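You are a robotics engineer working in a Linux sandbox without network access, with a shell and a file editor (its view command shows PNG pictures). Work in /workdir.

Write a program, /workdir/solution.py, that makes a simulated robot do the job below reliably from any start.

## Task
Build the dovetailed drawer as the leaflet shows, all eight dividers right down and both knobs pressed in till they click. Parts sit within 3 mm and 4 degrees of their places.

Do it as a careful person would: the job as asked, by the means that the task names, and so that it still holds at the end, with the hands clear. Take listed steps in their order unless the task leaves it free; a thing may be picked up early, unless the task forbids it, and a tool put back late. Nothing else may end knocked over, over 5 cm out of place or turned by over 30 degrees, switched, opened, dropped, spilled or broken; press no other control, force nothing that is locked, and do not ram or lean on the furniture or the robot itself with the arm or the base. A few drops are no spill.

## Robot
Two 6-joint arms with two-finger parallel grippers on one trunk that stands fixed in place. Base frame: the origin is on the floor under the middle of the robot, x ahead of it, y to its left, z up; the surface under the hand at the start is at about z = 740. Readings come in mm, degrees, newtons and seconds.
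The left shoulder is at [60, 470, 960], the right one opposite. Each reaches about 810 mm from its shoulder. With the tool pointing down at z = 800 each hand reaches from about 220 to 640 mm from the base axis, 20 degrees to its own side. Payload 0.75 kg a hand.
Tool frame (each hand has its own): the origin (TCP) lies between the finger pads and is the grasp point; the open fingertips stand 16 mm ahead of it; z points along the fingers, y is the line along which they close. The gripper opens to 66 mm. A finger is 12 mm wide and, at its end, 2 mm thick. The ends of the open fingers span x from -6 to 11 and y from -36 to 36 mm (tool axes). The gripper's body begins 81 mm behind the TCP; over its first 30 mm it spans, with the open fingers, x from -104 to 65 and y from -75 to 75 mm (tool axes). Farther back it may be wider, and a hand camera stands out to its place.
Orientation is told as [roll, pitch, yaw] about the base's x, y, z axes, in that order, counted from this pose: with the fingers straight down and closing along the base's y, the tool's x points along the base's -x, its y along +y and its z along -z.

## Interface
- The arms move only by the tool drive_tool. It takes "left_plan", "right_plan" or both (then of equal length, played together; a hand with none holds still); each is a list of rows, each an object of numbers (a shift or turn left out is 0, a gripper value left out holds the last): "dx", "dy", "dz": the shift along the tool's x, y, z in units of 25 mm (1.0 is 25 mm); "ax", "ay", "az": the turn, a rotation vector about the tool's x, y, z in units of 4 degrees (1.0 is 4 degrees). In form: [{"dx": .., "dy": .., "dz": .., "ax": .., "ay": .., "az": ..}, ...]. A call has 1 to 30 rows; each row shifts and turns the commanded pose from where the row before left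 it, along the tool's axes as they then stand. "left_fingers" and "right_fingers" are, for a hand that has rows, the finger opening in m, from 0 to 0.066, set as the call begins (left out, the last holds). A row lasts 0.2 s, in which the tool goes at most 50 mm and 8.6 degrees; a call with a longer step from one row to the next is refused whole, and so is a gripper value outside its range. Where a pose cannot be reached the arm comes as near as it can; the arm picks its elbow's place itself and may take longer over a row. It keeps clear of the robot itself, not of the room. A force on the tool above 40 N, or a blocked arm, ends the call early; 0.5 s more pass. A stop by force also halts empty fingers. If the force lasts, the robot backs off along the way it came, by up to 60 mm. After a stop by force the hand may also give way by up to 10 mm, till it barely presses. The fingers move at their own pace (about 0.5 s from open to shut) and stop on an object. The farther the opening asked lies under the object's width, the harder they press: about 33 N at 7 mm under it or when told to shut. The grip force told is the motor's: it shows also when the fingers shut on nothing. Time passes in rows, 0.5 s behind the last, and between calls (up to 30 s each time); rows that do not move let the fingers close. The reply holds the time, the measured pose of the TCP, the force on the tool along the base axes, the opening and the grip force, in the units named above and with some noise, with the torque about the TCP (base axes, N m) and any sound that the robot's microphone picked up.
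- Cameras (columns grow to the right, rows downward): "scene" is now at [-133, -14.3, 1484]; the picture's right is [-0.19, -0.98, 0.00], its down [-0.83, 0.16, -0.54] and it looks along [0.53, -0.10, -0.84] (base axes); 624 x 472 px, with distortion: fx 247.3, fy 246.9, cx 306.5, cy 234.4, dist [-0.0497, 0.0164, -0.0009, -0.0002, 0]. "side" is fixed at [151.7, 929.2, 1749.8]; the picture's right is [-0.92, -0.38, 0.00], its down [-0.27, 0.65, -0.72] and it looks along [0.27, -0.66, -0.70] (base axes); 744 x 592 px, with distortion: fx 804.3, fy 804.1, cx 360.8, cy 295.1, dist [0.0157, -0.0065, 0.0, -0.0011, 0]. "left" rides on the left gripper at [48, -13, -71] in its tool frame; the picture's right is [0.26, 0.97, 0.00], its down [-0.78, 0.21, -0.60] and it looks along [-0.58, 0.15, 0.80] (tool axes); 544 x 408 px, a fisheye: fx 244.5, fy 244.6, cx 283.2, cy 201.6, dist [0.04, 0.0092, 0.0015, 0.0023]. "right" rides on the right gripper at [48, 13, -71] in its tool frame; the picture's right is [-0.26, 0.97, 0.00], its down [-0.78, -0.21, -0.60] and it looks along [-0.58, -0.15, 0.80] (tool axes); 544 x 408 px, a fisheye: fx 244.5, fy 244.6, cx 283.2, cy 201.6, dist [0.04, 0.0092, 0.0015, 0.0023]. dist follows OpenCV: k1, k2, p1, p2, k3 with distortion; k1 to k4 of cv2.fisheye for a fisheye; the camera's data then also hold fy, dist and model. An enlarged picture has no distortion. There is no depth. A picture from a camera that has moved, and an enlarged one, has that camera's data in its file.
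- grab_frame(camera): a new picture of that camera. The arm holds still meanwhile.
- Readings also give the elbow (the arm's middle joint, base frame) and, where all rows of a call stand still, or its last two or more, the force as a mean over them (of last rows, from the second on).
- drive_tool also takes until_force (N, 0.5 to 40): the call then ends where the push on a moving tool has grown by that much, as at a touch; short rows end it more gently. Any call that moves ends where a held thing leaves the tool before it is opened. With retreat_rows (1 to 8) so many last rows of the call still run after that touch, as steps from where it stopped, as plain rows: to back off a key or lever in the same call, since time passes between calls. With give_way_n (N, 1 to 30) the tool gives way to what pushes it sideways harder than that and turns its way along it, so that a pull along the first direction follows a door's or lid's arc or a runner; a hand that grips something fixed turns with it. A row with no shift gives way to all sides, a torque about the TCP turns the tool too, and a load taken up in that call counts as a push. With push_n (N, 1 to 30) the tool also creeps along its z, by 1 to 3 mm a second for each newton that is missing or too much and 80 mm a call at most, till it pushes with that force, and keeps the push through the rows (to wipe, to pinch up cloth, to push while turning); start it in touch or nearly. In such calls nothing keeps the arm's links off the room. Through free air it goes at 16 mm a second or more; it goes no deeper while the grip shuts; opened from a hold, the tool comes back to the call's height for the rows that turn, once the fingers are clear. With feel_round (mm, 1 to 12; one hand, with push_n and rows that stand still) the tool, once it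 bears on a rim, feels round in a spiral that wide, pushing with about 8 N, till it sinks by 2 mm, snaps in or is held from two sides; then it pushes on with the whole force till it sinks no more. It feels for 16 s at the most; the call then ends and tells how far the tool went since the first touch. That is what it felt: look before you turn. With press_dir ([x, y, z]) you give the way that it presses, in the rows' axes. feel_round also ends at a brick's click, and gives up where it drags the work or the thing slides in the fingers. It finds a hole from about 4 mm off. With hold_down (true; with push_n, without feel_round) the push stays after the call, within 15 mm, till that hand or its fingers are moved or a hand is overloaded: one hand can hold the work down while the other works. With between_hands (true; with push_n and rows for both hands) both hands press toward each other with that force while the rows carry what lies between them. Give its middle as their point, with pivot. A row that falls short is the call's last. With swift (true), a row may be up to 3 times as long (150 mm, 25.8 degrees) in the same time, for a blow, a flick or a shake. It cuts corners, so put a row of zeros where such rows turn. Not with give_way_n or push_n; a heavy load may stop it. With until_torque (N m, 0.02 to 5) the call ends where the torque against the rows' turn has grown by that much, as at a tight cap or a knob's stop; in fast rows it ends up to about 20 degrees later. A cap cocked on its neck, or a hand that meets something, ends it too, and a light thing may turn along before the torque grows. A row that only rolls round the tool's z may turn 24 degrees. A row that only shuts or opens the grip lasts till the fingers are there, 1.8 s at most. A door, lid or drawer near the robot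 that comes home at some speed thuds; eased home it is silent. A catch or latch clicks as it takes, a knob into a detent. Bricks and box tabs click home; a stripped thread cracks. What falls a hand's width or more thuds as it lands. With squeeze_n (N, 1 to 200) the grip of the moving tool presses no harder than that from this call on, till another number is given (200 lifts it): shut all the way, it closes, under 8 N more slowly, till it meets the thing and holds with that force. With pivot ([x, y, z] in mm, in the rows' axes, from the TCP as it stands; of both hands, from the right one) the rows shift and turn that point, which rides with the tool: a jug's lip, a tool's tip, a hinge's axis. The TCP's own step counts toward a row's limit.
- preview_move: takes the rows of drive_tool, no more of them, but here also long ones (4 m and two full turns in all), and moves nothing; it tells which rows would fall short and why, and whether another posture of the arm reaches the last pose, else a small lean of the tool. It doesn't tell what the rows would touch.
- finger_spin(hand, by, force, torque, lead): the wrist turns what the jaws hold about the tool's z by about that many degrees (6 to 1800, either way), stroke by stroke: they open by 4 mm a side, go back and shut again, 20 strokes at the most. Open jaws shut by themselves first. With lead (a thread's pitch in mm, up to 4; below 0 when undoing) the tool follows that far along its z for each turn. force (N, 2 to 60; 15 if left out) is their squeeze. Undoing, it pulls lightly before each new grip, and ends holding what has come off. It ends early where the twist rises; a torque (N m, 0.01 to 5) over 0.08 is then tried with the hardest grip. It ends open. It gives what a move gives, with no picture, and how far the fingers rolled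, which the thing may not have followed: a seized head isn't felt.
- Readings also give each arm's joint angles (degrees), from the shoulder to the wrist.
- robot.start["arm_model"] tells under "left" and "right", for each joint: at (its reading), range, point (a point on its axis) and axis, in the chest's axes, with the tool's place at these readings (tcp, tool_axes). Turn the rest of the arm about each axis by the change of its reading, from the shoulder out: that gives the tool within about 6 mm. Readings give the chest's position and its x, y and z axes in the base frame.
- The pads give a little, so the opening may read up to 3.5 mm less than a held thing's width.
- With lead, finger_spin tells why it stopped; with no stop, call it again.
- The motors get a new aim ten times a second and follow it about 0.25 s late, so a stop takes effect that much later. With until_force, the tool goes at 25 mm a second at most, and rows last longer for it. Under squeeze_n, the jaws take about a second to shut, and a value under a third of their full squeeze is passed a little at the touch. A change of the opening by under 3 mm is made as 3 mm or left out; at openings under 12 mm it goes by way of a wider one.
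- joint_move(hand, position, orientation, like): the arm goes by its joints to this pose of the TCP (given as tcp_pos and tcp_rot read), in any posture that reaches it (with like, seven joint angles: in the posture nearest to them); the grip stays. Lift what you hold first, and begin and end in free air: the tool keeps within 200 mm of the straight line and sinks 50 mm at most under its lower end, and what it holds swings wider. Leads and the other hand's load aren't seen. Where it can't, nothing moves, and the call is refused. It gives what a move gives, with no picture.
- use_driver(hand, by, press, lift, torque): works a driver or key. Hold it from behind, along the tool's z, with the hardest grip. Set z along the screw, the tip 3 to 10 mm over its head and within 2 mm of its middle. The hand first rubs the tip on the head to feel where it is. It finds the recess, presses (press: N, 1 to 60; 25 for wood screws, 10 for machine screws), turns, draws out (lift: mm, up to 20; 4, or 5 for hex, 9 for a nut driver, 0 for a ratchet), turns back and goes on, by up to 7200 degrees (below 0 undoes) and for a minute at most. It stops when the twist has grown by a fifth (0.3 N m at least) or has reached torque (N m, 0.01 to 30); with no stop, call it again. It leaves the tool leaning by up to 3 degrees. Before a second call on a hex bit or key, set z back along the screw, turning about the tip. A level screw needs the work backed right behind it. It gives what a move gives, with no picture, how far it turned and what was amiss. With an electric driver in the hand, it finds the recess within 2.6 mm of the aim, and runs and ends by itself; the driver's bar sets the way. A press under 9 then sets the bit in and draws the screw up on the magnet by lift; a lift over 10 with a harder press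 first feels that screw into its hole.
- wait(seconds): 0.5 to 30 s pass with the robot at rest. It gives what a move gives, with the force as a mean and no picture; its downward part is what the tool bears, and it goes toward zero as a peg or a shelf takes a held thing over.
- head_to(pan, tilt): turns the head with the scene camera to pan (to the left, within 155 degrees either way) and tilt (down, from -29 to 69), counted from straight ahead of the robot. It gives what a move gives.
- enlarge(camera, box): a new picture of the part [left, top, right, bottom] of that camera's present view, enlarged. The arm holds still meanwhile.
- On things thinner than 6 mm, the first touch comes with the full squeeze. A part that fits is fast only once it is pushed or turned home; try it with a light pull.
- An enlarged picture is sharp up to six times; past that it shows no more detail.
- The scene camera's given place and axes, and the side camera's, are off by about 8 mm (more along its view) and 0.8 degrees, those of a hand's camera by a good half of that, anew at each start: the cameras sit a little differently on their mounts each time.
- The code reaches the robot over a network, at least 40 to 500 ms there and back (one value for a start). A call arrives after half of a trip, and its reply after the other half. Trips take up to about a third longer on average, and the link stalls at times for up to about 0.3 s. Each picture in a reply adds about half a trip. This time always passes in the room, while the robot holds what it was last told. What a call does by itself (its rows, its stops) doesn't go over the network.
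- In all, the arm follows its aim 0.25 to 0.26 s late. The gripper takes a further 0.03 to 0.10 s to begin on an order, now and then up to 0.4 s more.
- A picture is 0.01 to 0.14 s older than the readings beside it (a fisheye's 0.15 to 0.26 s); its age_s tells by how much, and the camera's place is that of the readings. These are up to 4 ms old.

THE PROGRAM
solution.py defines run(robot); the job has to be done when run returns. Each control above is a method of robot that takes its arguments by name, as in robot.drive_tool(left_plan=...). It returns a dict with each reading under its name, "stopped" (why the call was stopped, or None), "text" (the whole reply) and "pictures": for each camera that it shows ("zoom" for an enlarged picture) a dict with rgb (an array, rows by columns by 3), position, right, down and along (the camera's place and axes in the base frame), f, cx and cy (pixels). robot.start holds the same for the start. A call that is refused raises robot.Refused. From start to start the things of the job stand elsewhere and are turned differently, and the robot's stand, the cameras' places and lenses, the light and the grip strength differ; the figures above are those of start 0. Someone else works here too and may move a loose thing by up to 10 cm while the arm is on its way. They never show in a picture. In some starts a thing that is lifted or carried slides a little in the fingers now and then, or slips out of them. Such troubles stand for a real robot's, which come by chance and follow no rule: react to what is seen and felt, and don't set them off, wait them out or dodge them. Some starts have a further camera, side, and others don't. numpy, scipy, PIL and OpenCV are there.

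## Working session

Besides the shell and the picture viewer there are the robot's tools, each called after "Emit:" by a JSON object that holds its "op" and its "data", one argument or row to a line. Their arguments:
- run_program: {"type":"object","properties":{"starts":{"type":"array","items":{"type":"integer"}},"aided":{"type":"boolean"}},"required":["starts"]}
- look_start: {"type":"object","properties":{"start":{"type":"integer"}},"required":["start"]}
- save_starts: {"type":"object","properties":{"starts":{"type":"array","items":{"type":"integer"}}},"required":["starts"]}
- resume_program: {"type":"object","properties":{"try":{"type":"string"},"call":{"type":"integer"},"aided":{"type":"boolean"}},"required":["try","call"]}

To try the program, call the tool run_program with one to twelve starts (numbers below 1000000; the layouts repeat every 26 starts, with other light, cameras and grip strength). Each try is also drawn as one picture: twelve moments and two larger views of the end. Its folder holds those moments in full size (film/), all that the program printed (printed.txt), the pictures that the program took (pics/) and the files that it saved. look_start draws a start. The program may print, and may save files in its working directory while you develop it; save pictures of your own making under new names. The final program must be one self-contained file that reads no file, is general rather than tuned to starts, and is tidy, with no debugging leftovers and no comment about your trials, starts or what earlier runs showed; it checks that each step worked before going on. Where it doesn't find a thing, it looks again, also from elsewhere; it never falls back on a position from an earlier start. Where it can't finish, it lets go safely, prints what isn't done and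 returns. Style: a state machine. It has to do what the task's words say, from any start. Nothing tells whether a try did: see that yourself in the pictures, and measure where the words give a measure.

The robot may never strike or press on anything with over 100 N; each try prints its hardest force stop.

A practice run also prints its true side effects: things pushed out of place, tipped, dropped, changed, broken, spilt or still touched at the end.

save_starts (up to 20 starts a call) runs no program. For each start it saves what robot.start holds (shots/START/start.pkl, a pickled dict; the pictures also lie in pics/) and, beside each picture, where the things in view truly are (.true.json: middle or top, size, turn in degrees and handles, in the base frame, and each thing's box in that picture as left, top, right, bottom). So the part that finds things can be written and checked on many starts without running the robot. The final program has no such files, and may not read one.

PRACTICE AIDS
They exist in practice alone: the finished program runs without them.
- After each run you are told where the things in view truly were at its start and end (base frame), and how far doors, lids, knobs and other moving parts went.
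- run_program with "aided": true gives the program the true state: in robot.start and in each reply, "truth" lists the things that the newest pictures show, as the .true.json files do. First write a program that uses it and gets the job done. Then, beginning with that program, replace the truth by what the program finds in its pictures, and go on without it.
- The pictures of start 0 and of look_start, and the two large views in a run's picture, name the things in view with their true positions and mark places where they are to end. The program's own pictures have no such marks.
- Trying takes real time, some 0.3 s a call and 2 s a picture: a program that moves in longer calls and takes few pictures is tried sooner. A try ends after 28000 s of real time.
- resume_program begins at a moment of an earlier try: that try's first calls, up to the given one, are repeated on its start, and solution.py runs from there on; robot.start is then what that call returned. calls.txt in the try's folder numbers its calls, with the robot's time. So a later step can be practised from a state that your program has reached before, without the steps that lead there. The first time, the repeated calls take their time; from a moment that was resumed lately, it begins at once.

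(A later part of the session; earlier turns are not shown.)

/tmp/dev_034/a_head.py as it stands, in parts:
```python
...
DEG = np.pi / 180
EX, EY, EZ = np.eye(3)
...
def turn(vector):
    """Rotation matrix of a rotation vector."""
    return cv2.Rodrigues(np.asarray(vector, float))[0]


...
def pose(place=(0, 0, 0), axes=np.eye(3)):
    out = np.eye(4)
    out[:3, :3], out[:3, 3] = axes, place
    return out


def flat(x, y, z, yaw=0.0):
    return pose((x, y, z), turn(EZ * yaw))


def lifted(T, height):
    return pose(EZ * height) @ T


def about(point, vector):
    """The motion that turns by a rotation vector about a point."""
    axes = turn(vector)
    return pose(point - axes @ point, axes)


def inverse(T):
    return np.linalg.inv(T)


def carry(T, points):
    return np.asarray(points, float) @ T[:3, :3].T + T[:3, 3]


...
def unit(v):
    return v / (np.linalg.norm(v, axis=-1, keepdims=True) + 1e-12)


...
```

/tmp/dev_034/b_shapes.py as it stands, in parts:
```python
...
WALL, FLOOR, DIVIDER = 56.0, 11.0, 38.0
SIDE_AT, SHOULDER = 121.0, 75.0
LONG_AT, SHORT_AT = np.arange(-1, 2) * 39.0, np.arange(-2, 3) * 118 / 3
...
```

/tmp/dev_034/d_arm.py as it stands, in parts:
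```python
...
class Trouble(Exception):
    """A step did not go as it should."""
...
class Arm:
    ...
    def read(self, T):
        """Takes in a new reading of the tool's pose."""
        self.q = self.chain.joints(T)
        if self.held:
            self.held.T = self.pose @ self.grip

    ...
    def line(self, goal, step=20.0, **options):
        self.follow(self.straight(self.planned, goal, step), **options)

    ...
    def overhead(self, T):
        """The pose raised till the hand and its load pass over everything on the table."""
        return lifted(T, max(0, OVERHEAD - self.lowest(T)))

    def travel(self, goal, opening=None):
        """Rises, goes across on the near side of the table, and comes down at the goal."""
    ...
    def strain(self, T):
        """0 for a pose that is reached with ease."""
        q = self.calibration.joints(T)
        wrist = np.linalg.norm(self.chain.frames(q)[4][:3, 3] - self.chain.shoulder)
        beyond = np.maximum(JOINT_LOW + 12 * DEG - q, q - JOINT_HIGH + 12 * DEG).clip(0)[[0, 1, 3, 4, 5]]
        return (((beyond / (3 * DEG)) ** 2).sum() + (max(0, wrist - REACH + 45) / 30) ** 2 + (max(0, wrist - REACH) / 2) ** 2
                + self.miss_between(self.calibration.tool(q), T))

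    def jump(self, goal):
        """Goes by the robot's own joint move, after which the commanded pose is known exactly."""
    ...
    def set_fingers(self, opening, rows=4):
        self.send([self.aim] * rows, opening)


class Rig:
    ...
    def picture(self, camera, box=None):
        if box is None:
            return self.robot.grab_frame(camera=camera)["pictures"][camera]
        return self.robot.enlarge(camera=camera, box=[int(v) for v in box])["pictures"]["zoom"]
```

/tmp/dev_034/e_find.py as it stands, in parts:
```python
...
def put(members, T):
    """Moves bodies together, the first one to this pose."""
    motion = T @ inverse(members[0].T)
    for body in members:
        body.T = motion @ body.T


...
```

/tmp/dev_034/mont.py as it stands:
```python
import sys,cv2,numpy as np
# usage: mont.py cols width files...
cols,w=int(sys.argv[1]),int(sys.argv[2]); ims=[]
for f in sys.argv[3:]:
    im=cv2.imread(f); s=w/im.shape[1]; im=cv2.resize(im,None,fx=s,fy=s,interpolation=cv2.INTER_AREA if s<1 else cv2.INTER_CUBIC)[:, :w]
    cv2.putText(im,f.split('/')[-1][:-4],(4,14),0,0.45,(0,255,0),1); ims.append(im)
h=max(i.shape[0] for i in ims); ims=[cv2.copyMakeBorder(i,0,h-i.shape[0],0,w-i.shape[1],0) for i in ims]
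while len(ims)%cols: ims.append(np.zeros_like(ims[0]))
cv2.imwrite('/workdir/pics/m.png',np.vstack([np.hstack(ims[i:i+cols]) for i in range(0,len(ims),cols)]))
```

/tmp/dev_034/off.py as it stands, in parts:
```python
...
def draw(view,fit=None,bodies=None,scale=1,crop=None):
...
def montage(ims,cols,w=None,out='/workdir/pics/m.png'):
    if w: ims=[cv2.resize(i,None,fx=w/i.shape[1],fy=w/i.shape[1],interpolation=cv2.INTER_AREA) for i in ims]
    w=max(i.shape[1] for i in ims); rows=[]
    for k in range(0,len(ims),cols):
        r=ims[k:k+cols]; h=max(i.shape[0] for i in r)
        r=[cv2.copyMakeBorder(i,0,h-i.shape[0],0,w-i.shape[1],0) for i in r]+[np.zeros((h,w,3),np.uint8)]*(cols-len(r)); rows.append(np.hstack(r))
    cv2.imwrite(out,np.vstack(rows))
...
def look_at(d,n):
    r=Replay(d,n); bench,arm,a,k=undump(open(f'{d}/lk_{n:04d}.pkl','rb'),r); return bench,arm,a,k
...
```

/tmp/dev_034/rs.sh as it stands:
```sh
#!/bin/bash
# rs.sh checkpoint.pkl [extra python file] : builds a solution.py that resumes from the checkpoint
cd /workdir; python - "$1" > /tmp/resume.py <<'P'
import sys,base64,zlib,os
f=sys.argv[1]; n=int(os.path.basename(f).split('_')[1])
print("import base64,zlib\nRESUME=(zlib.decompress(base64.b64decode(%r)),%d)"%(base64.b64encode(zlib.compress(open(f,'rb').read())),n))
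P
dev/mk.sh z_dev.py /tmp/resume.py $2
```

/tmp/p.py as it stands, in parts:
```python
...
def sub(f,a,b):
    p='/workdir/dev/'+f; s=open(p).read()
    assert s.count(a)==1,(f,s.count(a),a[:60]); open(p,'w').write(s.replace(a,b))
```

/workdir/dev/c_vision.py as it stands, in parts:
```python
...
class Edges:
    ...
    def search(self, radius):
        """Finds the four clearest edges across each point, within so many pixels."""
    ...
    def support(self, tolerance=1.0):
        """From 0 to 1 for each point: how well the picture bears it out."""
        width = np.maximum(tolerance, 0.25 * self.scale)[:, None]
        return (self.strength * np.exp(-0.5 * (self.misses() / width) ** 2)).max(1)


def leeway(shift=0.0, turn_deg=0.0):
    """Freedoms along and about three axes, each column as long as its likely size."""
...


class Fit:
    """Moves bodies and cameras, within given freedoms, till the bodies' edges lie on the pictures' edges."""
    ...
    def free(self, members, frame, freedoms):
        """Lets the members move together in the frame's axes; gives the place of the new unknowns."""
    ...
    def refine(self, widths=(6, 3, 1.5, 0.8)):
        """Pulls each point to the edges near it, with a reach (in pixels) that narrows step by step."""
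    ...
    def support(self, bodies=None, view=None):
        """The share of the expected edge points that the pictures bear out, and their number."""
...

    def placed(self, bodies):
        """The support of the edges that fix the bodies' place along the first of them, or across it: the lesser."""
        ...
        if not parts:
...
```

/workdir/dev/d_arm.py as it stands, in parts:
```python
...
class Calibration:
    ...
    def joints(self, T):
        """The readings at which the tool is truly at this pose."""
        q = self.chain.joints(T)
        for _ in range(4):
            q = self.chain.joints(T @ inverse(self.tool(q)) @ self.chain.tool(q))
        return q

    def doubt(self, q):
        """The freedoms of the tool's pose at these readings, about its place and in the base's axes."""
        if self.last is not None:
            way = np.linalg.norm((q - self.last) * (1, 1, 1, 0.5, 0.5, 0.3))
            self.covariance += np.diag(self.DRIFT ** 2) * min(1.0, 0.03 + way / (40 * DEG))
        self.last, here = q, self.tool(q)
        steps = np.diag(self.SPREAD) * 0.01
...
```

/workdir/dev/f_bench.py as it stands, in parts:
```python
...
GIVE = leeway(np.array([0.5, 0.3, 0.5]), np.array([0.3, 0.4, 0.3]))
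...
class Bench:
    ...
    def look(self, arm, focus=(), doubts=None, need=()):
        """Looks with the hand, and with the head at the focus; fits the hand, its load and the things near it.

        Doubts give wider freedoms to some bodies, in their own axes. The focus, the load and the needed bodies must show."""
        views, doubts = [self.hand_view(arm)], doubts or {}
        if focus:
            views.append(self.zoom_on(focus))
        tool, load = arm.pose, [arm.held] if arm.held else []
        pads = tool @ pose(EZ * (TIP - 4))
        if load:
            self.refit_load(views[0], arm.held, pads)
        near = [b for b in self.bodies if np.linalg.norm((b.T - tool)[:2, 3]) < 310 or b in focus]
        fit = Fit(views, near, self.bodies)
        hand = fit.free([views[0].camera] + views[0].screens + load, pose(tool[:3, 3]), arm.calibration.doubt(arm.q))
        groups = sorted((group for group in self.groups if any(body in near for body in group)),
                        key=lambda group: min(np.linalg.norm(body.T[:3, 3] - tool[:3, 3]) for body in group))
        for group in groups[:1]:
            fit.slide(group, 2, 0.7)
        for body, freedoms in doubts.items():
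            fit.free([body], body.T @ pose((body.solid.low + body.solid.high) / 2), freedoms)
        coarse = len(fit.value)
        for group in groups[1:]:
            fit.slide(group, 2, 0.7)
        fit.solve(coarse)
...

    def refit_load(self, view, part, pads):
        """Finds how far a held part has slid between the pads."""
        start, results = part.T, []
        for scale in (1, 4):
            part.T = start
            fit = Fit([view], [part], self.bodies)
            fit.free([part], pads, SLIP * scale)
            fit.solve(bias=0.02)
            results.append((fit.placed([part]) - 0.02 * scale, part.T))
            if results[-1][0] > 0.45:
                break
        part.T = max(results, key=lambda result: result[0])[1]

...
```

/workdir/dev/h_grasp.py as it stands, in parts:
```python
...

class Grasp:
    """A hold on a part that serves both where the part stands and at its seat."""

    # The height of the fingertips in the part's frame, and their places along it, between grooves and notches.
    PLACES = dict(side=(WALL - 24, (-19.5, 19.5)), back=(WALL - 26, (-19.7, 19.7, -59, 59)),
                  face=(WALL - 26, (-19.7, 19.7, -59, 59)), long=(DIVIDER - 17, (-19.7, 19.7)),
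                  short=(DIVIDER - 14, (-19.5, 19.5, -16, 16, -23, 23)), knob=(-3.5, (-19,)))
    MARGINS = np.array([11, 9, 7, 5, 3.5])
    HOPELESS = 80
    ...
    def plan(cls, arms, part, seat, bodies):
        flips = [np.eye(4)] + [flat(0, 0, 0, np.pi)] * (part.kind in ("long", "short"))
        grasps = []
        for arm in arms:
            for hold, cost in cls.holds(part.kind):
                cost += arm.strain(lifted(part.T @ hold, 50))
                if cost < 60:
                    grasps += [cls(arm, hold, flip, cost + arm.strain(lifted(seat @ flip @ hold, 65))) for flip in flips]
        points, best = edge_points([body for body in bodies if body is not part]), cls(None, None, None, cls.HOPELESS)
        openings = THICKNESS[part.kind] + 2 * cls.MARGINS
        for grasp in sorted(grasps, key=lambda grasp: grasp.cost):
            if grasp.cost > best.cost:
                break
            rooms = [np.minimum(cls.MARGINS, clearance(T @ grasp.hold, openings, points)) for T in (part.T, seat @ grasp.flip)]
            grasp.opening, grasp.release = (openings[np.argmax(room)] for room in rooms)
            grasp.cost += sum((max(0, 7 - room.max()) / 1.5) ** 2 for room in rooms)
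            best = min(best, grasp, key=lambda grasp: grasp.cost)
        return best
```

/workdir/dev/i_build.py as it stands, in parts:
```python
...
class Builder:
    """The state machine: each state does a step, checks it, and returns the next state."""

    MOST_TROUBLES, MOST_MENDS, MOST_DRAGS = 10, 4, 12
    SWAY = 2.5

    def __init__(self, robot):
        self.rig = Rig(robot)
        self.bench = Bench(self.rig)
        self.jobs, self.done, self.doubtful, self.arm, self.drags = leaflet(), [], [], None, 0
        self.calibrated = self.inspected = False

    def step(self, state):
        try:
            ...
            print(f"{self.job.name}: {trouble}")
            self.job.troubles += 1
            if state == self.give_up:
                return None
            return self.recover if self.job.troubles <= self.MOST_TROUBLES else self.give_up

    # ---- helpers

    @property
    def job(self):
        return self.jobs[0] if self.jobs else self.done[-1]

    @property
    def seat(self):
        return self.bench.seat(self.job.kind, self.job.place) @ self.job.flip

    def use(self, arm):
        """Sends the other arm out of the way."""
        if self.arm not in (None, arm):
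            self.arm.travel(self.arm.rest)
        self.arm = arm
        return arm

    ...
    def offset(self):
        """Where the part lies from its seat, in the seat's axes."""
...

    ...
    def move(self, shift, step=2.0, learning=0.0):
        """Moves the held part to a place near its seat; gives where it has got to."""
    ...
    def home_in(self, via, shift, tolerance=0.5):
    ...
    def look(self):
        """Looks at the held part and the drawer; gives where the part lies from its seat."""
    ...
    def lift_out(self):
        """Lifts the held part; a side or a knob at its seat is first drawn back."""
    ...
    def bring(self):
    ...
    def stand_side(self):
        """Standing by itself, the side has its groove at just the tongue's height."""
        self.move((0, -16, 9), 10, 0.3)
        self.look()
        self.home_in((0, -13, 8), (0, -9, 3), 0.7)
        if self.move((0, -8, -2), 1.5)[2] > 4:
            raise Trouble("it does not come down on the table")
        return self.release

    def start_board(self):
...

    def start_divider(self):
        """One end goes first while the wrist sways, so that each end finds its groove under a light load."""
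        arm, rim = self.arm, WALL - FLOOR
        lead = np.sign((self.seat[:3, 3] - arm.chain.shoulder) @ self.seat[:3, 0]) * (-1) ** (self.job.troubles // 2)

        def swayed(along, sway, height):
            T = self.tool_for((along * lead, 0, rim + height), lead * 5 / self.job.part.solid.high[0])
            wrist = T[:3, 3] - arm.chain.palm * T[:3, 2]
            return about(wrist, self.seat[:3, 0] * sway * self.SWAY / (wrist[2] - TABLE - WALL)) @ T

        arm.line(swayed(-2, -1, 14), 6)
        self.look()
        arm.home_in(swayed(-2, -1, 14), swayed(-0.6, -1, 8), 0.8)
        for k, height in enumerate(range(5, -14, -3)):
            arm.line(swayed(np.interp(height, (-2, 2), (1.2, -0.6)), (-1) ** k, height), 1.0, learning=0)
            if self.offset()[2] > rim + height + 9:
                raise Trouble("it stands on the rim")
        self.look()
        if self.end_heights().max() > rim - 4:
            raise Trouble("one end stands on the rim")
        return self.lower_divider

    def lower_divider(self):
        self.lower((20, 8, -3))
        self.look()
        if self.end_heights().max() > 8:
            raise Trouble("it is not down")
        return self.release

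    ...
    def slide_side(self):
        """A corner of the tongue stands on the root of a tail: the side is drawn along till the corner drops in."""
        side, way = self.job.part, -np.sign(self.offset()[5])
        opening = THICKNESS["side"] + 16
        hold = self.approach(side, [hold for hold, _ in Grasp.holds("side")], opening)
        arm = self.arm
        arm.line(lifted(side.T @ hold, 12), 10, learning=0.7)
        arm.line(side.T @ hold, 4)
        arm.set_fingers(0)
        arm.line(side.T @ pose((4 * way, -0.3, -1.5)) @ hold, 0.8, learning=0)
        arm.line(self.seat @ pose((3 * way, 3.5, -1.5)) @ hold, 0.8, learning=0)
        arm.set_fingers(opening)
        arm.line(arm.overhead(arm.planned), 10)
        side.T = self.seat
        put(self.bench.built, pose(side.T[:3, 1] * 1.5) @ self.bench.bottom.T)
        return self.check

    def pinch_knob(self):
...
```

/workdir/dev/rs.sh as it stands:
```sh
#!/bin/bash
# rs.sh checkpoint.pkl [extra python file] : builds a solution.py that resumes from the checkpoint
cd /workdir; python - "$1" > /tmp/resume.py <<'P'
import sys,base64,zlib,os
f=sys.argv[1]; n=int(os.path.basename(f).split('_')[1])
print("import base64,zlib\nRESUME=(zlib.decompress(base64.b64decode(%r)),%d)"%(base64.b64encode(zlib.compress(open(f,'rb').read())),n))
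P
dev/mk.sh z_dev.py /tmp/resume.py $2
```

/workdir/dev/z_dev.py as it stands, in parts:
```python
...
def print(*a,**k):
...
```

```bash
cd /workdir; cat > /tmp/t1.py <<'E'
exec(open('/workdir/dev/off.py').read())
d='/workdir/runs/037_start25'
ims=[]
for n in (338,372):
    bench,arm,a,k=look_at(d,n)
    fit=bench.look(arm,*a,**k); part=arm.held; T0=part.T; pads=arm.pose@pose(EZ*12)
    seat=bench.seat('long',flat(0,-39,FLOOR))
    for ang in range(-6,7,2):
        part.T=pads@pose(axes=turn(EY*ang*DEG))@inverse(pads)@T0
        f=Fit(fit.views,[part],bench.bodies); f.free([part],pads,leeway(np.array([1.5,.4,1.5]),np.array([.3,1,.4]))); f.refine((2,1.2,.8))
        T=inverse(seat)@part.T
        print(n,ang,[ '%.2f/%d'%f.support(view=v) for v in f.views],'pl %.2f'%f.placed([part]),carry(T,[(-117.6,0,0),(117.6,0,0)]).ravel())
    part.T=T0; f=Fit(fit.views,[part],bench.bodies); f.free([part],pads,GIVE*.01); f.refine((1.2,.8))
    ims+= [draw(fit.views[0],f,scale=2)[0:500,500:1000], draw(fit.views[1],f,scale=3)[850:1350,800:1300]]
montage(ims,4)
E
python /tmp/t1.py
```

```text
338 -6 ['0.39/149', '0.53/82'] pl 0.25 [-119.93    0.36   35.52  115.15    2.79   28.26]
338 -4 ['0.49/153', '0.63/84'] pl 0.38 [-119.60    0.30   29.90  115.51    3.21   35.94]
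338 -2 ['0.50/149', '0.67/84'] pl 0.41 [-119.02    0.29   28.52  115.98    3.34   37.71]
338 0 ['0.54/149', '0.76/81'] pl 0.54 [-117.35    0.25   24.77  117.16    3.62   42.45]
338 2 ['0.54/149', '0.75/84'] pl 0.58 [-116.90    0.25   24.04  117.45    3.73   43.74]
338 4 ['0.55/148', '0.74/83'] pl 0.57 [-116.44    0.20   23.32  117.73    3.85   45.03]
338 6 ['0.53/149', '0.71/81'] pl 0.53 [-115.71    0.23   22.22  118.16    3.95   46.90]
372 -6 ['0.39/154', '0.62/117'] pl 0.23 [-119.74    0.21   31.84  115.45   -0.97   33.75]
372 -4 ['0.48/156', '0.67/118'] pl 0.43 [-119.79    0.07   30.02  115.27   -0.54   38.20]
372 -2 ['0.51/155', '0.72/116'] pl 0.52 [-118.24    0.01   26.72  116.44   -0.25   42.30]
372 0 ['0.52/156', '0.72/117'] pl 0.54 [-117.65   -0.04   25.81  116.87   -0.13   43.74]
372 2 ['0.50/157', '0.72/116'] pl 0.53 [-116.93   -0.09   24.80  117.36    0.08   45.46]
372 4 ['0.48/158', '0.71/113'] pl 0.50 [-116.15   -0.14   23.65  117.86    0.25   47.27]
372 6 ['0.32/159', '0.62/112'] pl 0.27 [-113.68   -0.14   18.77  118.42    0.74   56.78]
```

View /workdir/pics/m.png

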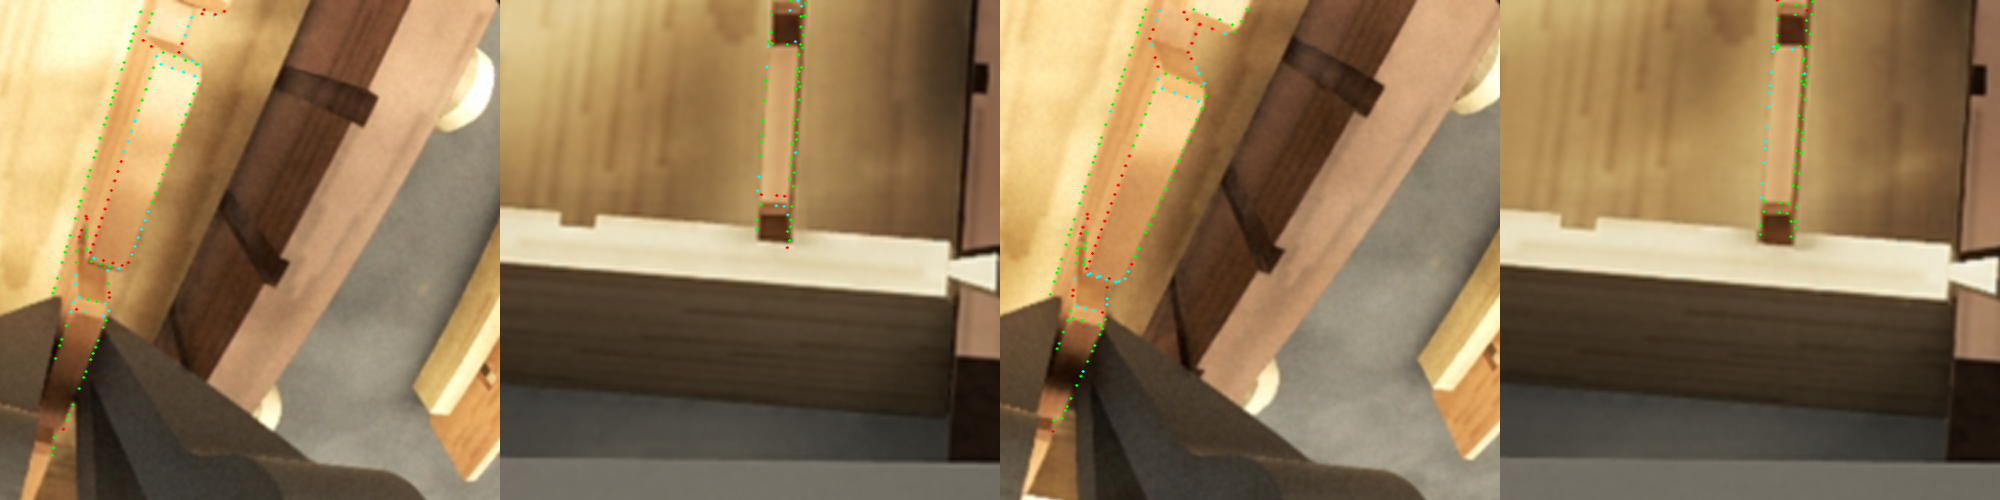

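```bash
cd /workdir; ls runs/037_start25/ck_03[5-9]*; cat > /tmp/y.py <<'E'
def PATCH(b,state):
    def obs():
        r=b.rig.right
        z=unit(np.array([.1,.7,-.7])); x=unit(np.array([0,-.7,-.7])); x=unit(x-z*(x@z)); y=np.cross(z,x)
        for k,(tgt,dist) in enumerate((((500,-15,815),100),((505,-15,815),70))):
            T=pose(np.array(tgt)-dist*z,np.c_[x,y,z])
            (r.travel(T,66) if k==0 else r.line(T))
            p=b.rig.picture('right'); p=b.rig.picture('right',(150,0,400,188))
        return None
    def go():
        try: b.start_divider()
        except Trouble as e: print(e)
        return obs
    return go
E
dev/rs.sh runs/037_start25/ck_0289_start_divider.pkl /tmp/y.py
```

```text
runs/037_start25/ck_0354_bring.pkl
runs/037_start25/ck_0358_start_divider.pkl
2070 ../solution.py
```

Emit:
{"op": "resume_program", "data": {
  "try": "037_start25",
  "call": 289
}}

```text
start 25: the program crashed; ended at 587 s after 0 calls; force stops 0; side effects: drawer long2 is still touched; picture: runs/038_start25/film.png
truly, at the start (base frame, mm): oak drawer bottom middle [464.0, 20.0, 745.0], turned -18.0 degrees; dovetailed side middle [520.0, 255.0, 768.0], turned -90.0 degrees; dovetailed side middle [573.0, -154.0, 768.0], turned 93.0 degrees; ash back board middle [482.0, 213.0, 768.0], turned -2.0 degrees; walnut face board middle [578.0, -405.0, 768.0], turned -168.0 degrees; long divider middle [433.0, 368.0, 767.0], turned 3.0 degrees; long divider middle [435.0, 333.0, 767.0], turned 3.0 degrees; long divider middle [437.0, 298.0, 767.0], turned 3.0 degrees; short divider middle [370.0, -167.0, 767.0], turned 9.0 degrees; short divider middle [375.0, -202.0, 767.0], turned 9.0 degrees; short divider middle [381.0, -237.0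, 767.0], turned 9.0 degrees; short divider middle [386.0, -271.0, 767.0], turned 9.0 degrees; short divider middle [392.0, -306.0, 767.0], turned 9.0 degrees; turned knob middle [539.0, -223.0, 760.0], turned -76.0 degrees; turned knob middle [554.0, -281.0, 760.0], turned -76.0 degrees; wide grooved holder middle [381.0, -237.0, 749.0], turned -81.0 degrees
truly, at the end (base frame, mm): oak drawer bottom middle [363.0, 37.0, 745.0], turned -4.0 degrees; dovetailed side middle [242.0, 45.0, 768.0], turned -4.0 degrees; dovetailed side middle [484.0, 29.0, 768.0], turned 176.0 degrees; ash back board middle [368.0, 120.0, 768.0], turned 176.0 degrees; walnut face board middle [357.0, -48.0, 768.0], turned -4.0 degrees; long divider middle [433.0, 368.0, 767.0], turned 3.0 degrees; long divider middle [435.0, 333.0, 767.0], turned 3.0 degrees; long divider middle [361.0, 1.0, 840.0], turned 177.0 degrees; short divider middle [370.0, -167.0, 767.0], turned 9.0 degrees; short divider middle [375.0, -202.0, 767.0], turned 9.0 degrees; short divider middle [381.0, -237.0, 767.0], turned 9.0 degrees; short divider middle [386.0, -271.0, 767.0], turned 9.0 degrees; short divider middle [392.0, -306.0, 767.0], turned 9.0 degrees; turned knob middle [297.0, -61.0, 768.0], turned -4.0 degrees; turned knob middle [415.0, -68.0, 768.0], turned -4.0 degrees; wide grooved holder middle [381.0, -237.0, 749.0], turned -81.0 degrees
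Traceback (most recent call last):
  File "solution.py", line 2047, in run
    dump(state,robot,f'ck_{robot.n:04d}_{state.__name__}.pkl')
    ~~~~^^^^^^^^^^^^^^^^^^^^^^^^^^^^^^^^^^^^^^^^^^^^^^^^^^^^^^
  File "solution.py", line 1992, in dump
    with open(name,'wb') as f: P(f).dump(state)
                               ~~~~~~~~~^^^^^^^
AttributeError: Can't get local object 'PATCH.<locals>.go'
```

```bash
cd /workdir; sed -i 's/^    return go$/    return go()()/' /tmp/y.py; dev/rs.sh runs/037_start25/ck_0289_start_divider.pkl /tmp/y.py
```

```text
2070 ../solution.py
```

Emit:
{"op": "resume_program", "data": {
  "try": "037_start25",
  "call": 289
}}

```text
start 25: the program ran to its end; ended at 621 s after 20 calls; force stops 0; side effects: drawer long2 is still touched; picture: runs/039_start25/film.png
truly, at the start (base frame, mm): oak drawer bottom middle [464.0, 20.0, 745.0], turned -18.0 degrees; dovetailed side middle [520.0, 255.0, 768.0], turned -90.0 degrees; dovetailed side middle [573.0, -154.0, 768.0], turned 93.0 degrees; ash back board middle [482.0, 213.0, 768.0], turned -2.0 degrees; walnut face board middle [578.0, -405.0, 768.0], turned -168.0 degrees; long divider middle [433.0, 368.0, 767.0], turned 3.0 degrees; long divider middle [435.0, 333.0, 767.0], turned 3.0 degrees; long divider middle [437.0, 298.0, 767.0], turned 3.0 degrees; short divider middle [370.0, -167.0, 767.0], turned 9.0 degrees; short divider middle [375.0, -202.0, 767.0], turned 9.0 degrees; short divider middle [381.0, -237.0, 767.0], turned 9.0 degrees; short divider middle [386.0, -271.0, 767.0], turned 9.0 degrees; short divider middle [392.0, -306.0, 767.0], turned 9.0 degrees; turned knob middle [539.0, -223.0, 760.0], turned -76.0 degrees; turned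 knob middle [554.0, -281.0, 760.0], turned -76.0 degrees; wide grooved holder middle [381.0, -237.0, 749.0], turned -81.0 degrees
truly, at the end (base frame, mm): oak drawer bottom middle [364.0, 40.0, 745.0], turned -4.0 degrees; dovetailed side middle [243.0, 48.0, 768.0], turned -4.0 degrees; dovetailed side middle [485.0, 32.0, 768.0], turned 176.0 degrees; ash back board middle [370.0, 124.0, 768.0], turned 176.0 degrees; walnut face board middle [359.0, -45.0, 768.0], turned -4.0 degrees; long divider middle [433.0, 368.0, 767.0], turned 3.0 degrees; long divider middle [435.0, 333.0, 767.0], turned 3.0 degrees; long divider middle [362.0, 1.0, 799.0], turned 176.0 degrees; short divider middle [370.0, -167.0, 767.0], turned 9.0 degrees; short divider middle [375.0, -202.0, 767.0], turned 9.0 degrees; short divider middle [381.0, -237.0, 767.0], turned 9.0 degrees; short divider middle [386.0, -271.0, 767.0], turned 9.0 degrees; short divider middle [392.0, -306.0, 767.0], turned 9.0 degrees; turned knob middle [299.0, -58.0, 768.0], turned -4.0 degrees; turned knob middle [416.0, -66.0, 768.0], turned -4.0 degrees; knob cradle middle [545.0, -253.0, 746.0], turned -76.0 degrees
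END real 47 left 8 []
```

```bash
cd /workdir; cut -c1-190 runs/039_start25/log.txt | tail -22; python dev/mont.py 2 700 $(ls runs/039_start25/pics/*.png | sort -V | tail -4)
```

```text
  move 290 l 2 miss [-0.6 -0.6  1.4 -0.3 -0.0 -0.0] F [-7.0 12.0  2.0] w 4.8  off [-2.5 -3.2 60.4 -0.8  2.4 -0.1]
  look 290 corr [ 0.0  0.4 -0.3  0.1 -0.0  0.0] sup 0.79 0.77 part 0.64/208 pl 0.52 foc 0.74 grip [ 0.0 -0.0 -0.2 -0.0 -0.0  0.0]  off [-2.5 -2.8 60.4 -0.8  2.4 -0.1] 3s
  move 293 l 6 miss [-1.1  1.3 -0.7  0.2  0.3 -0.0] F [ 0.0 -2.0  2.0] w 4.8  off [-2.0 -1.0 52.2 -0.4  2.7 -0.0]
  move 294 l 7 miss [-0.5  0.8 -0.2 -0.1  0.1 -0.1] F [ 0.0 -1.0  4.0] w 4.8  off [-1.2 -1.8 52.8 -0.7  2.5 -0.2]
  move 295 l 6 miss [-0.4  0.5 -0.4  0.0  0.1 -0.1] F [-0.0  0.0  4.0] w 4.8  off [-1.0  2.9 49.6  0.6  2.5 -0.0]
  move 296 l 6 miss [-0.7  0.8 -1.5  0.4  0.2  0.2] F [-3.0  5.0  2.0] w 4.8  off [-1.6 -1.4 45.4 -0.3  2.7  0.2]
  move 297 l 6 miss [-1.7 -3.3  1.7 -0.4  0.3  0.0] F [-5.0  4.0  3.0] w 4.8  off [-0.9 -1.2 45.6  0.1  2.7  0.0]
  move 298 l 6 miss [ 0.9 -0.3 -0.3  0.3  0.0  0.1] F [ 1.0 -1.0  5.0] w 4.8  off [ 2.1 -2.5 40.7 -0.4  2.5  0.1]
  move 299 l 6 miss [-0.7  1.2 -2.0  0.3  0.2 -0.2] F [ 1.0 -2.0  3.0] w 4.8  off [ 0.3  3.9 35.9  0.9  2.7 -0.2]
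  move 300 l 6 miss [ 0.9  2.6 -2.6  0.8 -0.0 -0.1] F [-4.0  5.0  4.0] w 4.8  off [ 1.8  0.5 32.4  0.1  2.5 -0.1]
  move 301 l 6 miss [ 0.3 -0.6 -1.0 -0.1  0.1 -0.1] F [-0.0 -1.0  2.0] w 4.8  off [ 1.5  1.9 31.0  0.5  2.6 -0.1]
  look 301 corr [ 0.1  0.6 -0.3  0.1 -0.1  0.0] sup 0.77 0.78 part 0.63/202 pl 0.52 foc 0.74 grip [-0.0 -0.1  0.1 -0.1  0.2  0.1]  off [ 0.3 -0.2 30.7  0.5  2.3 -0.1] 3s
  move 304 r 26 miss [ 0.4  1.2  0.4  0.3 -0.0 -0.1] F [-10.0  -6.0   2.0] w 66.0  off [-0.0 -0.2 29.5  0.6  2.4 -0.2]
  move 307 r 2 miss [ 0.4 -0.0  1.4  0.1 -0.1  0.1] F [-10.0  -7.0   3.0] w 66.0  off [-0.0 -0.1 29.2  0.6  2.4 -0.2]
END real 47
```

View /workdir/pics/m.png

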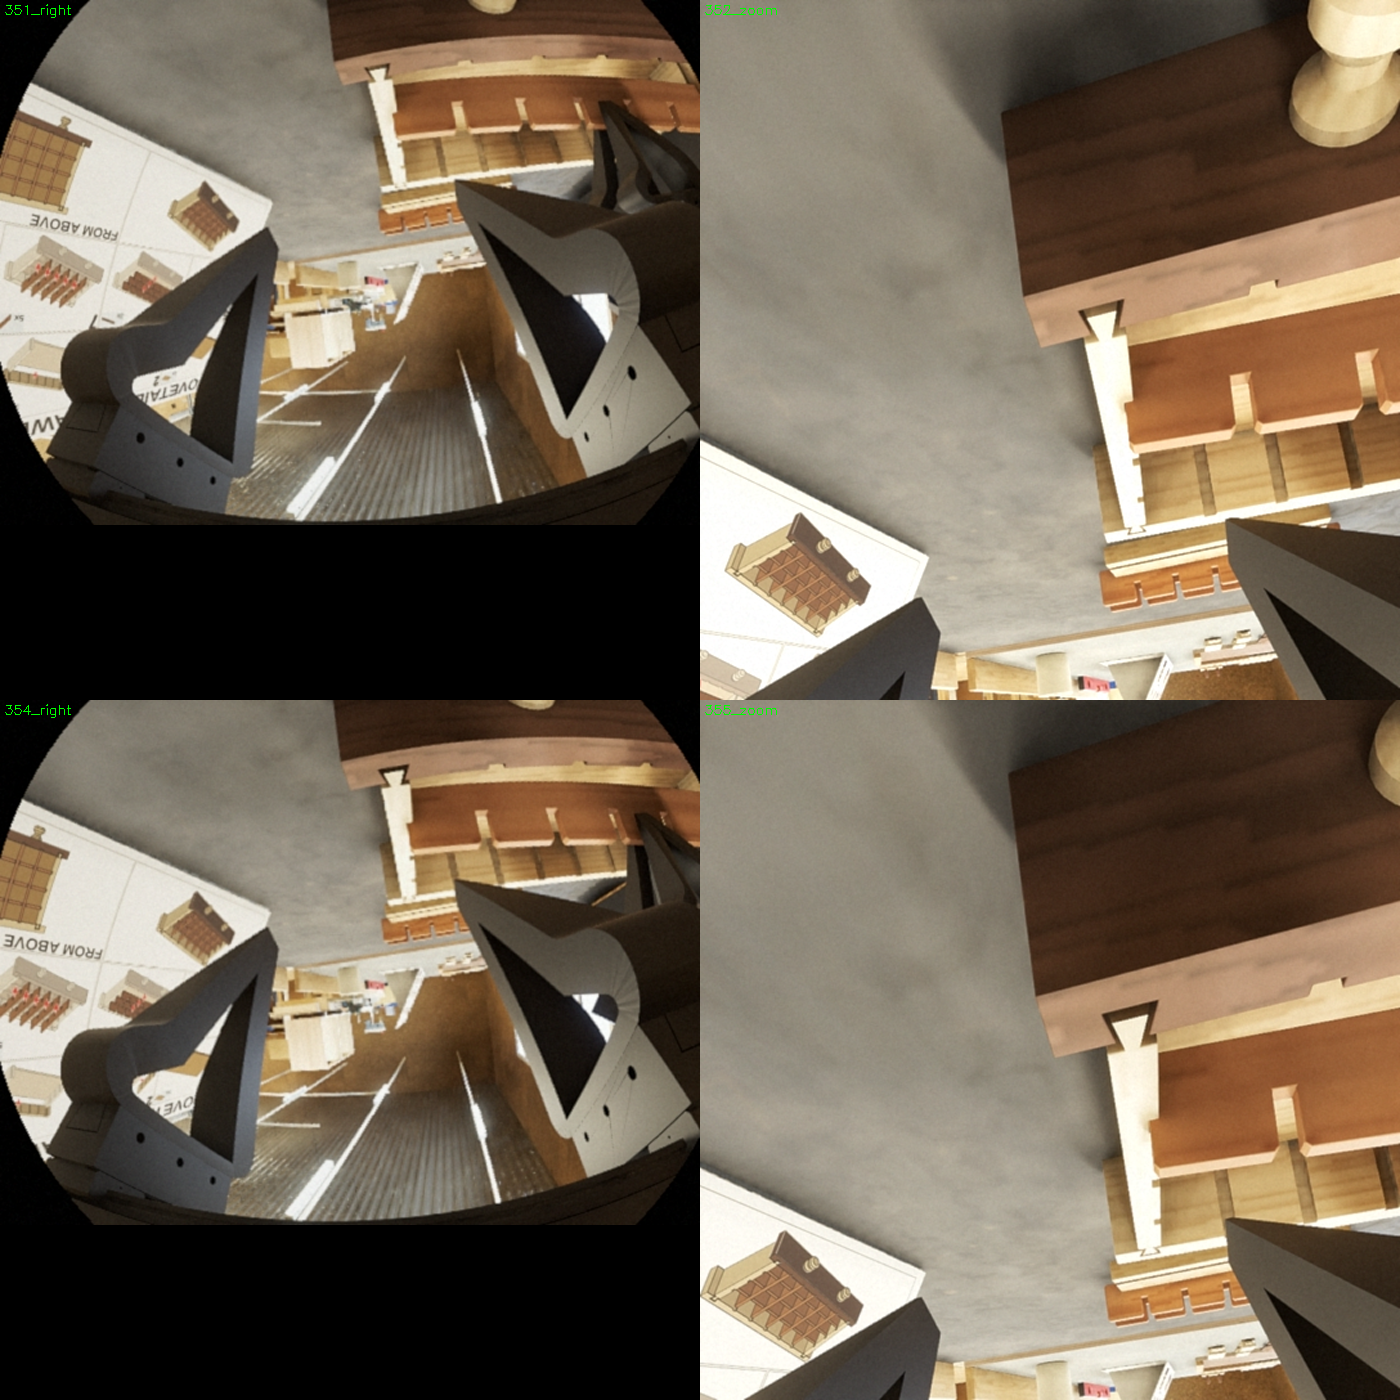

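```bash
cd /workdir; for s in 17 26 23 15 16 24 10 13; do echo == $s; grep "^checked the \(far\|near\)" runs/037_start$s/log.txt | sed 's/checked the //; s/ side//; s/\] \[[^]]*\]/]/' | awk '{gsub(/\[|\]/," "); print $1,$2,$3,$7,$9}' | tr '\n' ';'; echo; done; sed -n 96,118p runs/037_start17/log.txt | cut -c1-170
```

```text
== 17
far 1.2 -9.7 -0.2 push_wall;far 0.1 0.1 -0.0 None;near 1.1 -7.8 -0.2 push_wall;near 1.4 -1.1 0.9 slide_side;near -0.2 -1.3 0.7 slide_side;near -0.2 -1.7 1.0 slide_side;near -0.3 -1.0 0.5 slide_side;near 0.5 -7.4 0.1 push_wall;near 0.8 -1.3 0.8 slide_side;near -0.2 -1.3 0.8 slide_side;near -0.1 -1.4 1.3 slide_side;near -0.3 -1.1 1.3 slide_side;near 1.1 -7.6 -0.1 push_wall;near 1.6 -1.3 0.9 slide_side;near -0.2 -1.0 0.8 slide_side;near -0.2 -0.5 0.6 slide_side;near 0.6 -0.8 0.7 slide_side;near 0.8 -6.7 0.1 push_wall;near 1.0 -1.2 0.9 slide_side;near -0.2 -1.6 0.8 slide_side;near 0.0 -0.5 0.4 None;
== 26
far -1.4 -7.5 -0.1 push_wall;far -1.0 -1.0 -1.0 slide_side;far 0.3 0.2 0.0 None;near 0.5 -7.0 0.1 push_wall;near 1.0 -1.3 0.9 slide_side;near -0.1 -1.0 0.7 slide_side;near 0.2 -1.1 0.8 slide_side;near 0.2 -1.1 0.8 slide_side;near 0.3 -8.1 0.1 push_wall;near -0.1 -0.2 0.1 None;
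== 23
far -0.7 -7.8 -0.3 push_wall;far -0.3 -0.8 -0.8 slide_side;far -0.0 -1.3 -1.0 slide_side;far -0.0 -1.0 -1.1 slide_side;far -0.1 -1.3 -1.0 slide_side;far -0.8 -8.4 -0.5 push_wall;far -0.1 0.3 -0.1 None;near -0.4 -6.0 -0.2 push_wall;near 0.2 0.2 0.0 None;
== 15
far -0.4 -8.5 -0.0 push_wall;far -0.1 0.2 0.1 None;near -0.4 -5.5 -0.3 push_wall;near -0.3 -5.8 -0.3 push_wall;near -0.8 -1.2 -0.9 slide_side;near 0.3 -1.6 -1.0 slide_side;near 0.3 -1.8 -0.8 slide_side;near 1.5 -7.9 0.1 push_wall;near 0.2 -1.3 0.7 slide_side;near 0.0 0.2 -0.1 None;
== 16
far 0.8 -6.8 -0.2 push_wall;far 0.2 0.3 0.0 None;near 1.1 -7.8 0.2 push_wall;near 1.2 -1.5 0.9 slide_side;near -0.1 -1.7 0.8 slide_side;near -0.0 -1.0 0.3 None;
== 24
far 0.1 -7.8 -0.3 push_wall;far 0.0 0.4 0.1 None;near -1.2 -7.4 0.1 push_wall;near -1.6 -1.4 -1.0 slide_side;near 0.1 -1.3 -1.0 slide_side;near 0.0 0.4 -0.3 None;
== 10
far -0.1 -8.9 0.0 push_wall;far -0.1 0.3 -0.1 None;near -1.3 -7.3 -0.1 push_wall;near 0.1 -0.8 -0.5 slide_side;near 0.2 -0.3 -0.1 None;
== 13
far 1.0 -9.8 -0.2 push_wall;far 0.1 0.3 -0.1 None;near -0.4 -5.8 -0.0 push_wall;near 0.1 -0.3 0.2 None;
[119] release the near side t=246 real=243
  move 121 l 6 miss [-0.5  0.5 -0.6  0.1  0.0 -0.1] F [ 0.0  1.0 -7.0] w 34.3 
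[121] check the near side t=250 real=245
  look 121 corr [-0.1 -0.6  0.2  0.0  0.0  0.0] sup 0.81 0.81 part 0.81/729 pl 0.63 foc 0.72  2s
checked the near side [ 1.1 -7.8  0.0  0.0  0.0 -0.2] [ 0.0  0.0]  -> push_wall
[123] push_wall the near side t=250 real=248
  move 125 l 30 miss [ 0.0  1.6 -1.2  0.4 -0.1  0.0] F [-8.0 -4.0 -6.0] w 34.3 
  move 126 r 25 miss [-3.8 -0.8 -1.1 -0.3  0.1  0.2] F [-16.0 -11.0   0.0] w 66.1 
  look 127 corr [-1.0 -0.0  0.2  0.0 -0.1 -0.0] sup 0.73 0.85 part 0.83/586 pl 0.65 foc 0.75  2s
  move 130 r 7 miss [ 0.6 -1.7 -0.2 -0.0 -0.2  0.1] F [-13.0 -10.0   4.0] w 66.1 
  move 131 r 3 miss [ 1.8 -1.2  0.7 -0.0 -0.2 -0.4] F [-10.0  -8.0   4.0] w 66.1 
  move 132 r 14 miss [ 3.3  0.5  1.8  0.0 -0.2 -0.3] F [17.0 11.0 -6.0] w 66.1 
  move 133 r 4 miss [-0.2  1.6  0.4 -0.0 -0.1  0.1] F [-16.0 -12.0   3.0] w 66.1 
  move 134 r 8 miss [-1.5  1.3 -1.0  0.1  0.1 -0.0] F [-1.0 -1.0 -7.0] w 66.1 
[134] check the near side t=278 real=265
  look 134 corr [ 0.9  0.1  0.1 -0.0  0.1 -0.0] sup 0.81 0.86 part 0.82/599 pl 0.67 foc 0.80  2s
checked the near side [ 1.4 -1.1  0.0  0.0  0.0  0.9] [ 0.0  0.0]  -> slide_side
[136] slide_side the near side t=278 real=267
  move 138 r 41 miss [-0.8  2.1 -0.5 -0.0  0.2 -0.1] F [ 6.0 13.0 -4.0] w 28.0 
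  look 139 corr [ 0.0 -0.9 -0.1 -0.3  0.1 -0.0] sup 0.84 0.81 part 0.80/708 pl 0.61 foc 0.74  3s
  move 142 r 4 miss [ 0.8 -1.2  2.9  0.0 -0.1 -0.1] F [ 1.0  2.0  4.0] w 28.0 
  move 143 r 3 miss [ 1.0 -1.1 -1.2 -0.2 -0.0 -0.0] F [ 0.0  1.0  4.0] w 28.0 
  move 145 r 6 miss [ 0.7  0.8 -0.1  0.1  0.0 -0.1] F [ -4.0 -13.0   3.0] w 11.2 
```

```bash
cd /workdir; python - <<'E'
import re,glob,numpy as np
def vec(l,key):
    m=re.search(key+r' \[([^\]]*)\]',l); return np.array(m.group(1).split(),float) if m else None
R=[]
for d in sorted(glob.glob('runs/03[57]_start*')):
    L=open(d+'/log.txt').read().split('\n')
    for i,l in enumerate(L):
        if '] release the' in l and 'side' in l:
            a,b=vec(L[i-2],'off'),vec(L[i-1],'off'); c=next((x for x in L[i:i+7] if x.startswith('checked')),None)
            if c: R.append((a[0],b[0],vec(c,'side')[0],'near' in l))
R=np.array(R)
for k in (0,1):
    r=R[R[:,3]==k]; print('near' if k else 'far',len(r),'homed rms %.2f'%np.sqrt((r[:,0]**2).mean()),'down rms %.2f'%np.sqrt((r[:,1]**2).mean()),'checked rms %.2f'%np.sqrt((r[:,2]**2).mean()),'checked-down %.2f+-%.2f'%((r[:,2]-r[:,1]).mean(),(r[:,2]-r[:,1]).std()))
E
```

```text
far 20 homed rms 0.58 down rms 0.89 checked rms 0.71 checked-down -0.06+-0.35
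near 32 homed rms 0.72 down rms 0.87 checked rms 0.94 checked-down 0.02+-0.46
```

```bash
cd /workdir; cp -r dev /tmp/dev_037; cat /tmp/p.py; cat > /tmp/e.py <<'E'
exec(open('/tmp/p.py').read())
import re
s=open('/workdir/dev/i_build.py').read()
a=s.index('    def start_divider(self):'); b=s.index('    def lower_divider(self):')
s=s[:a]+'''    def divider_ends(self):
        """How far a divider's leading and trailing ends are from their places: along, aside, and over the rim."""
        ends = np.outer((1, -1), EX) * self.lead * self.job.part.solid.high[0]
        T = inverse(self.seat) @ self.job.part.T
        heights = carry(T, ends)[:, 2] - RIM
        return np.c_[(carry(T, ends - np.outer(heights, EZ)) - ends)[:, :2] * (self.lead, 1), heights]

    def tilted(self, along, heights, sways=(0, 0)):
        """The tool's pose that puts a divider's ends there; the wrist alone sways, as the big joints would stick."""
        end = self.lead * self.job.part.solid.high[0]
        T = pose((end + along * self.lead, 0, RIM)) @ pose(axes=turn(EY * np.diff(heights) / (2 * end)))
        T = T @ pose((-end, 0, heights[0])) @ inverse(self.arm.grip)
        wrist, yaw = T[:3, 3] - self.arm.chain.palm * T[:3, 2], (sways[0] - sways[1]) / (2 * end)
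        return self.seat @ about(wrist, ((sways[0] - yaw * (end - wrist[0])) / (wrist[2] - RIM), 0, yaw)) @ T

    def start_divider(self):
        """The leading end comes down inside the drawer, and is wiped along the wall till it snaps into its groove."""
        arm, heights = self.arm, np.array([-7, 12])
        arm.line(self.tilted(-14, heights + 14), 6)
        self.look()
        arm.home_in(self.tilted(-14, heights + 4, (-3, -3)), self.tilted(-5.5, heights, (-3, -3)), 1.2)
        for sway in (3, -4.5, 4.5):
            for along, aside in ((0, -sway), (0.8, sway + np.sign(sway)), (1.2, 0)):
                arm.line(self.tilted(along, heights, (aside, aside)), 1.0, learning=0)
            self.look()
            along, aside, height = self.divider_ends()[0]
            if height > -2:
                break
            if along > -1.2 and abs(aside) < 1.5:
                return self.level_divider
        raise Trouble("its end does not find the groove")

    def level_divider(self):
        """The trailing end sways while it comes down on the rim, and so finds its groove too."""
        for sway in (2.5, 3.5):
            along = 0.5
            for k, height in enumerate((6, 3, 0, -3, -6, -9)):
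                self.arm.line(self.tilted(along, (min(-7, height), height), (0, sway * (-1) ** k)), 1.0, learning=0)
                along -= np.clip(self.divider_ends()[0, 0], -1.5, 0)
            self.look()
            _, asides, heights = self.divider_ends().T
            if heights.max() < -3.5 and abs(asides).max() < 1.8:
                return self.lower_divider
        raise Trouble("one end stands on the rim")

'''+s[b:]
open('/workdir/dev/i_build.py','w').write(s)
sub('i_build.py','''    SWAY = 2.5
''','')
sub('i_build.py','''    def use(self, arm):''','''    @property
    def lead(self):
        return leading_end(self.arm, self.seat)

    def use(self, arm):''')
sub('b_shapes.py','SIDE_AT, SHOULDER = ','RIM = WALL - FLOOR\nSIDE_AT, SHOULDER = ')
sub('h_grasp.py','''class Grasp:''','''def leading_end(arm, seat):
    """A divider goes in with the end first that is farther from the arm, as a touch makes the arm give outward."""
    return np.sign((seat[:3, 3] - arm.chain.shoulder) @ seat[:3, 0])


class Grasp:''')
sub('h_grasp.py','''        flips = [np.eye(4)] + [flat(0, 0, 0, np.pi)] * (part.kind in ("long", "short"))
        grasps = []
        for arm in arms:
''','''        divider = part.kind in ("long", "short")
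        flips, grasps = [np.eye(4)] + [flat(0, 0, 0, np.pi)] * divider, []
        for arm in arms:
            entry = lifted(seat, 65) @ pose(axes=turn(EY * divider * leading_end(arm, seat) * 10 / part.solid.high[0]))
''')
sub('h_grasp.py','arm.strain(lifted(seat @ flip @ hold, 65))','arm.strain(entry @ flip @ hold)')
# load refit with both views
sub('f_bench.py','self.refit_load(views[0], arm.held, pads)','self.refit_load(views[:1], arm.held, pads)')
sub('f_bench.py','''        if load:
            fit.free(load, pads, GIVE)
''','''        if load:
            motion = arm.held.T @ inverse(fit.home[arm.held])
            if focus:
                self.refit_load(views, arm.held, motion @ pads)
            fit.home[arm.held] = inverse(motion) @ arm.held.T
            fit.free(load, pads, GIVE)
''')
sub('f_bench.py','def refit_load(self, view, part, pads):','def refit_load(self, views, part, pads):')
sub('f_bench.py','fit = Fit([view], [part], self.bodies)','fit = Fit(views, [part], self.bodies)')
# side
sub('i_build.py','''        arm.line(side.T @ pose((4 * way, -0.3, -1.5)) @ hold, 0.8, learning=0)
        arm.line(self.seat @ pose((3 * way, 3.5, -1.5)) @ hold, 0.8, learning=0)
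        arm.set_fingers(opening)
        arm.line(arm.overhead(arm.planned), 10)
        side.T = self.seat
        put(self.bench.built, pose(side.T[:3, 1] * 1.5) @ self.bench.bottom.T)
        return self.check
''','''        gripped, distance = arm.pose, max(0, -way * self.offset()[0]) + 1.2
        for extra in (0, 1, 2):
            arm.line(side.T @ pose(((distance + extra) * way, 0, -1)) @ hold, 0.8, learning=0)
            if (arm.pose - gripped)[:3, 3] @ side.T[:3, 0] * way > distance - 0.8:
                break
        arm.set_fingers(opening)
        arm.line(arm.overhead(arm.planned), 10)
        side.T = side.T @ pose(-EX * self.offset()[0])
        return self.push_wall
''')
sub('i_build.py','''        if self.move((0, -8, -2), 1.5)[2] > 4:
            raise Trouble("it does not come down on the table")
        return self.release
''','''        aim = 0
        for _ in range(4):
            along, _, height = self.move((aim, -8, -2), 1.5)[:3]
            if height > 4:
                raise Trouble("it does not come down on the table")
            if abs(along) < 0.35:
                break
            aim -= 0.7 * along
        return self.release
''')
E
python /tmp/e.py; cat > /tmp/y.py <<'E'
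_de=Builder.look
def _lk(self):
    r=_de(self)
    if self.job.kind in('long','short'): print('     ends',self.divider_ends().ravel())
    return r
Builder.look=_lk
def cycle(b,state,n):
    ok=0
    for k in range(n):
        print('CYCLE',k); s=b.start_divider
        while s!=b.lower_divider and s!=b.recover:
            print(' ',s.__name__); s=b.step(s)
        ok+=s==b.lower_divider; b.job.troubles=0
        b.lift_out(); b.arm.jump(b.arm.planned); b.bring()
    builtins.print('ok',ok,'of',n)
def PATCH(b,state): cycle(b,state,6)
E
dev/rs.sh runs/037_start25/ck_0289_start_divider.pkl /tmp/y.py
```

```text
import sys
def sub(f,a,b):
    p='/workdir/dev/'+f; s=open(p).read()
    assert s.count(a)==1,(f,s.count(a),a[:60]); open(p,'w').write(s.replace(a,b))
2117 ../solution.py
```

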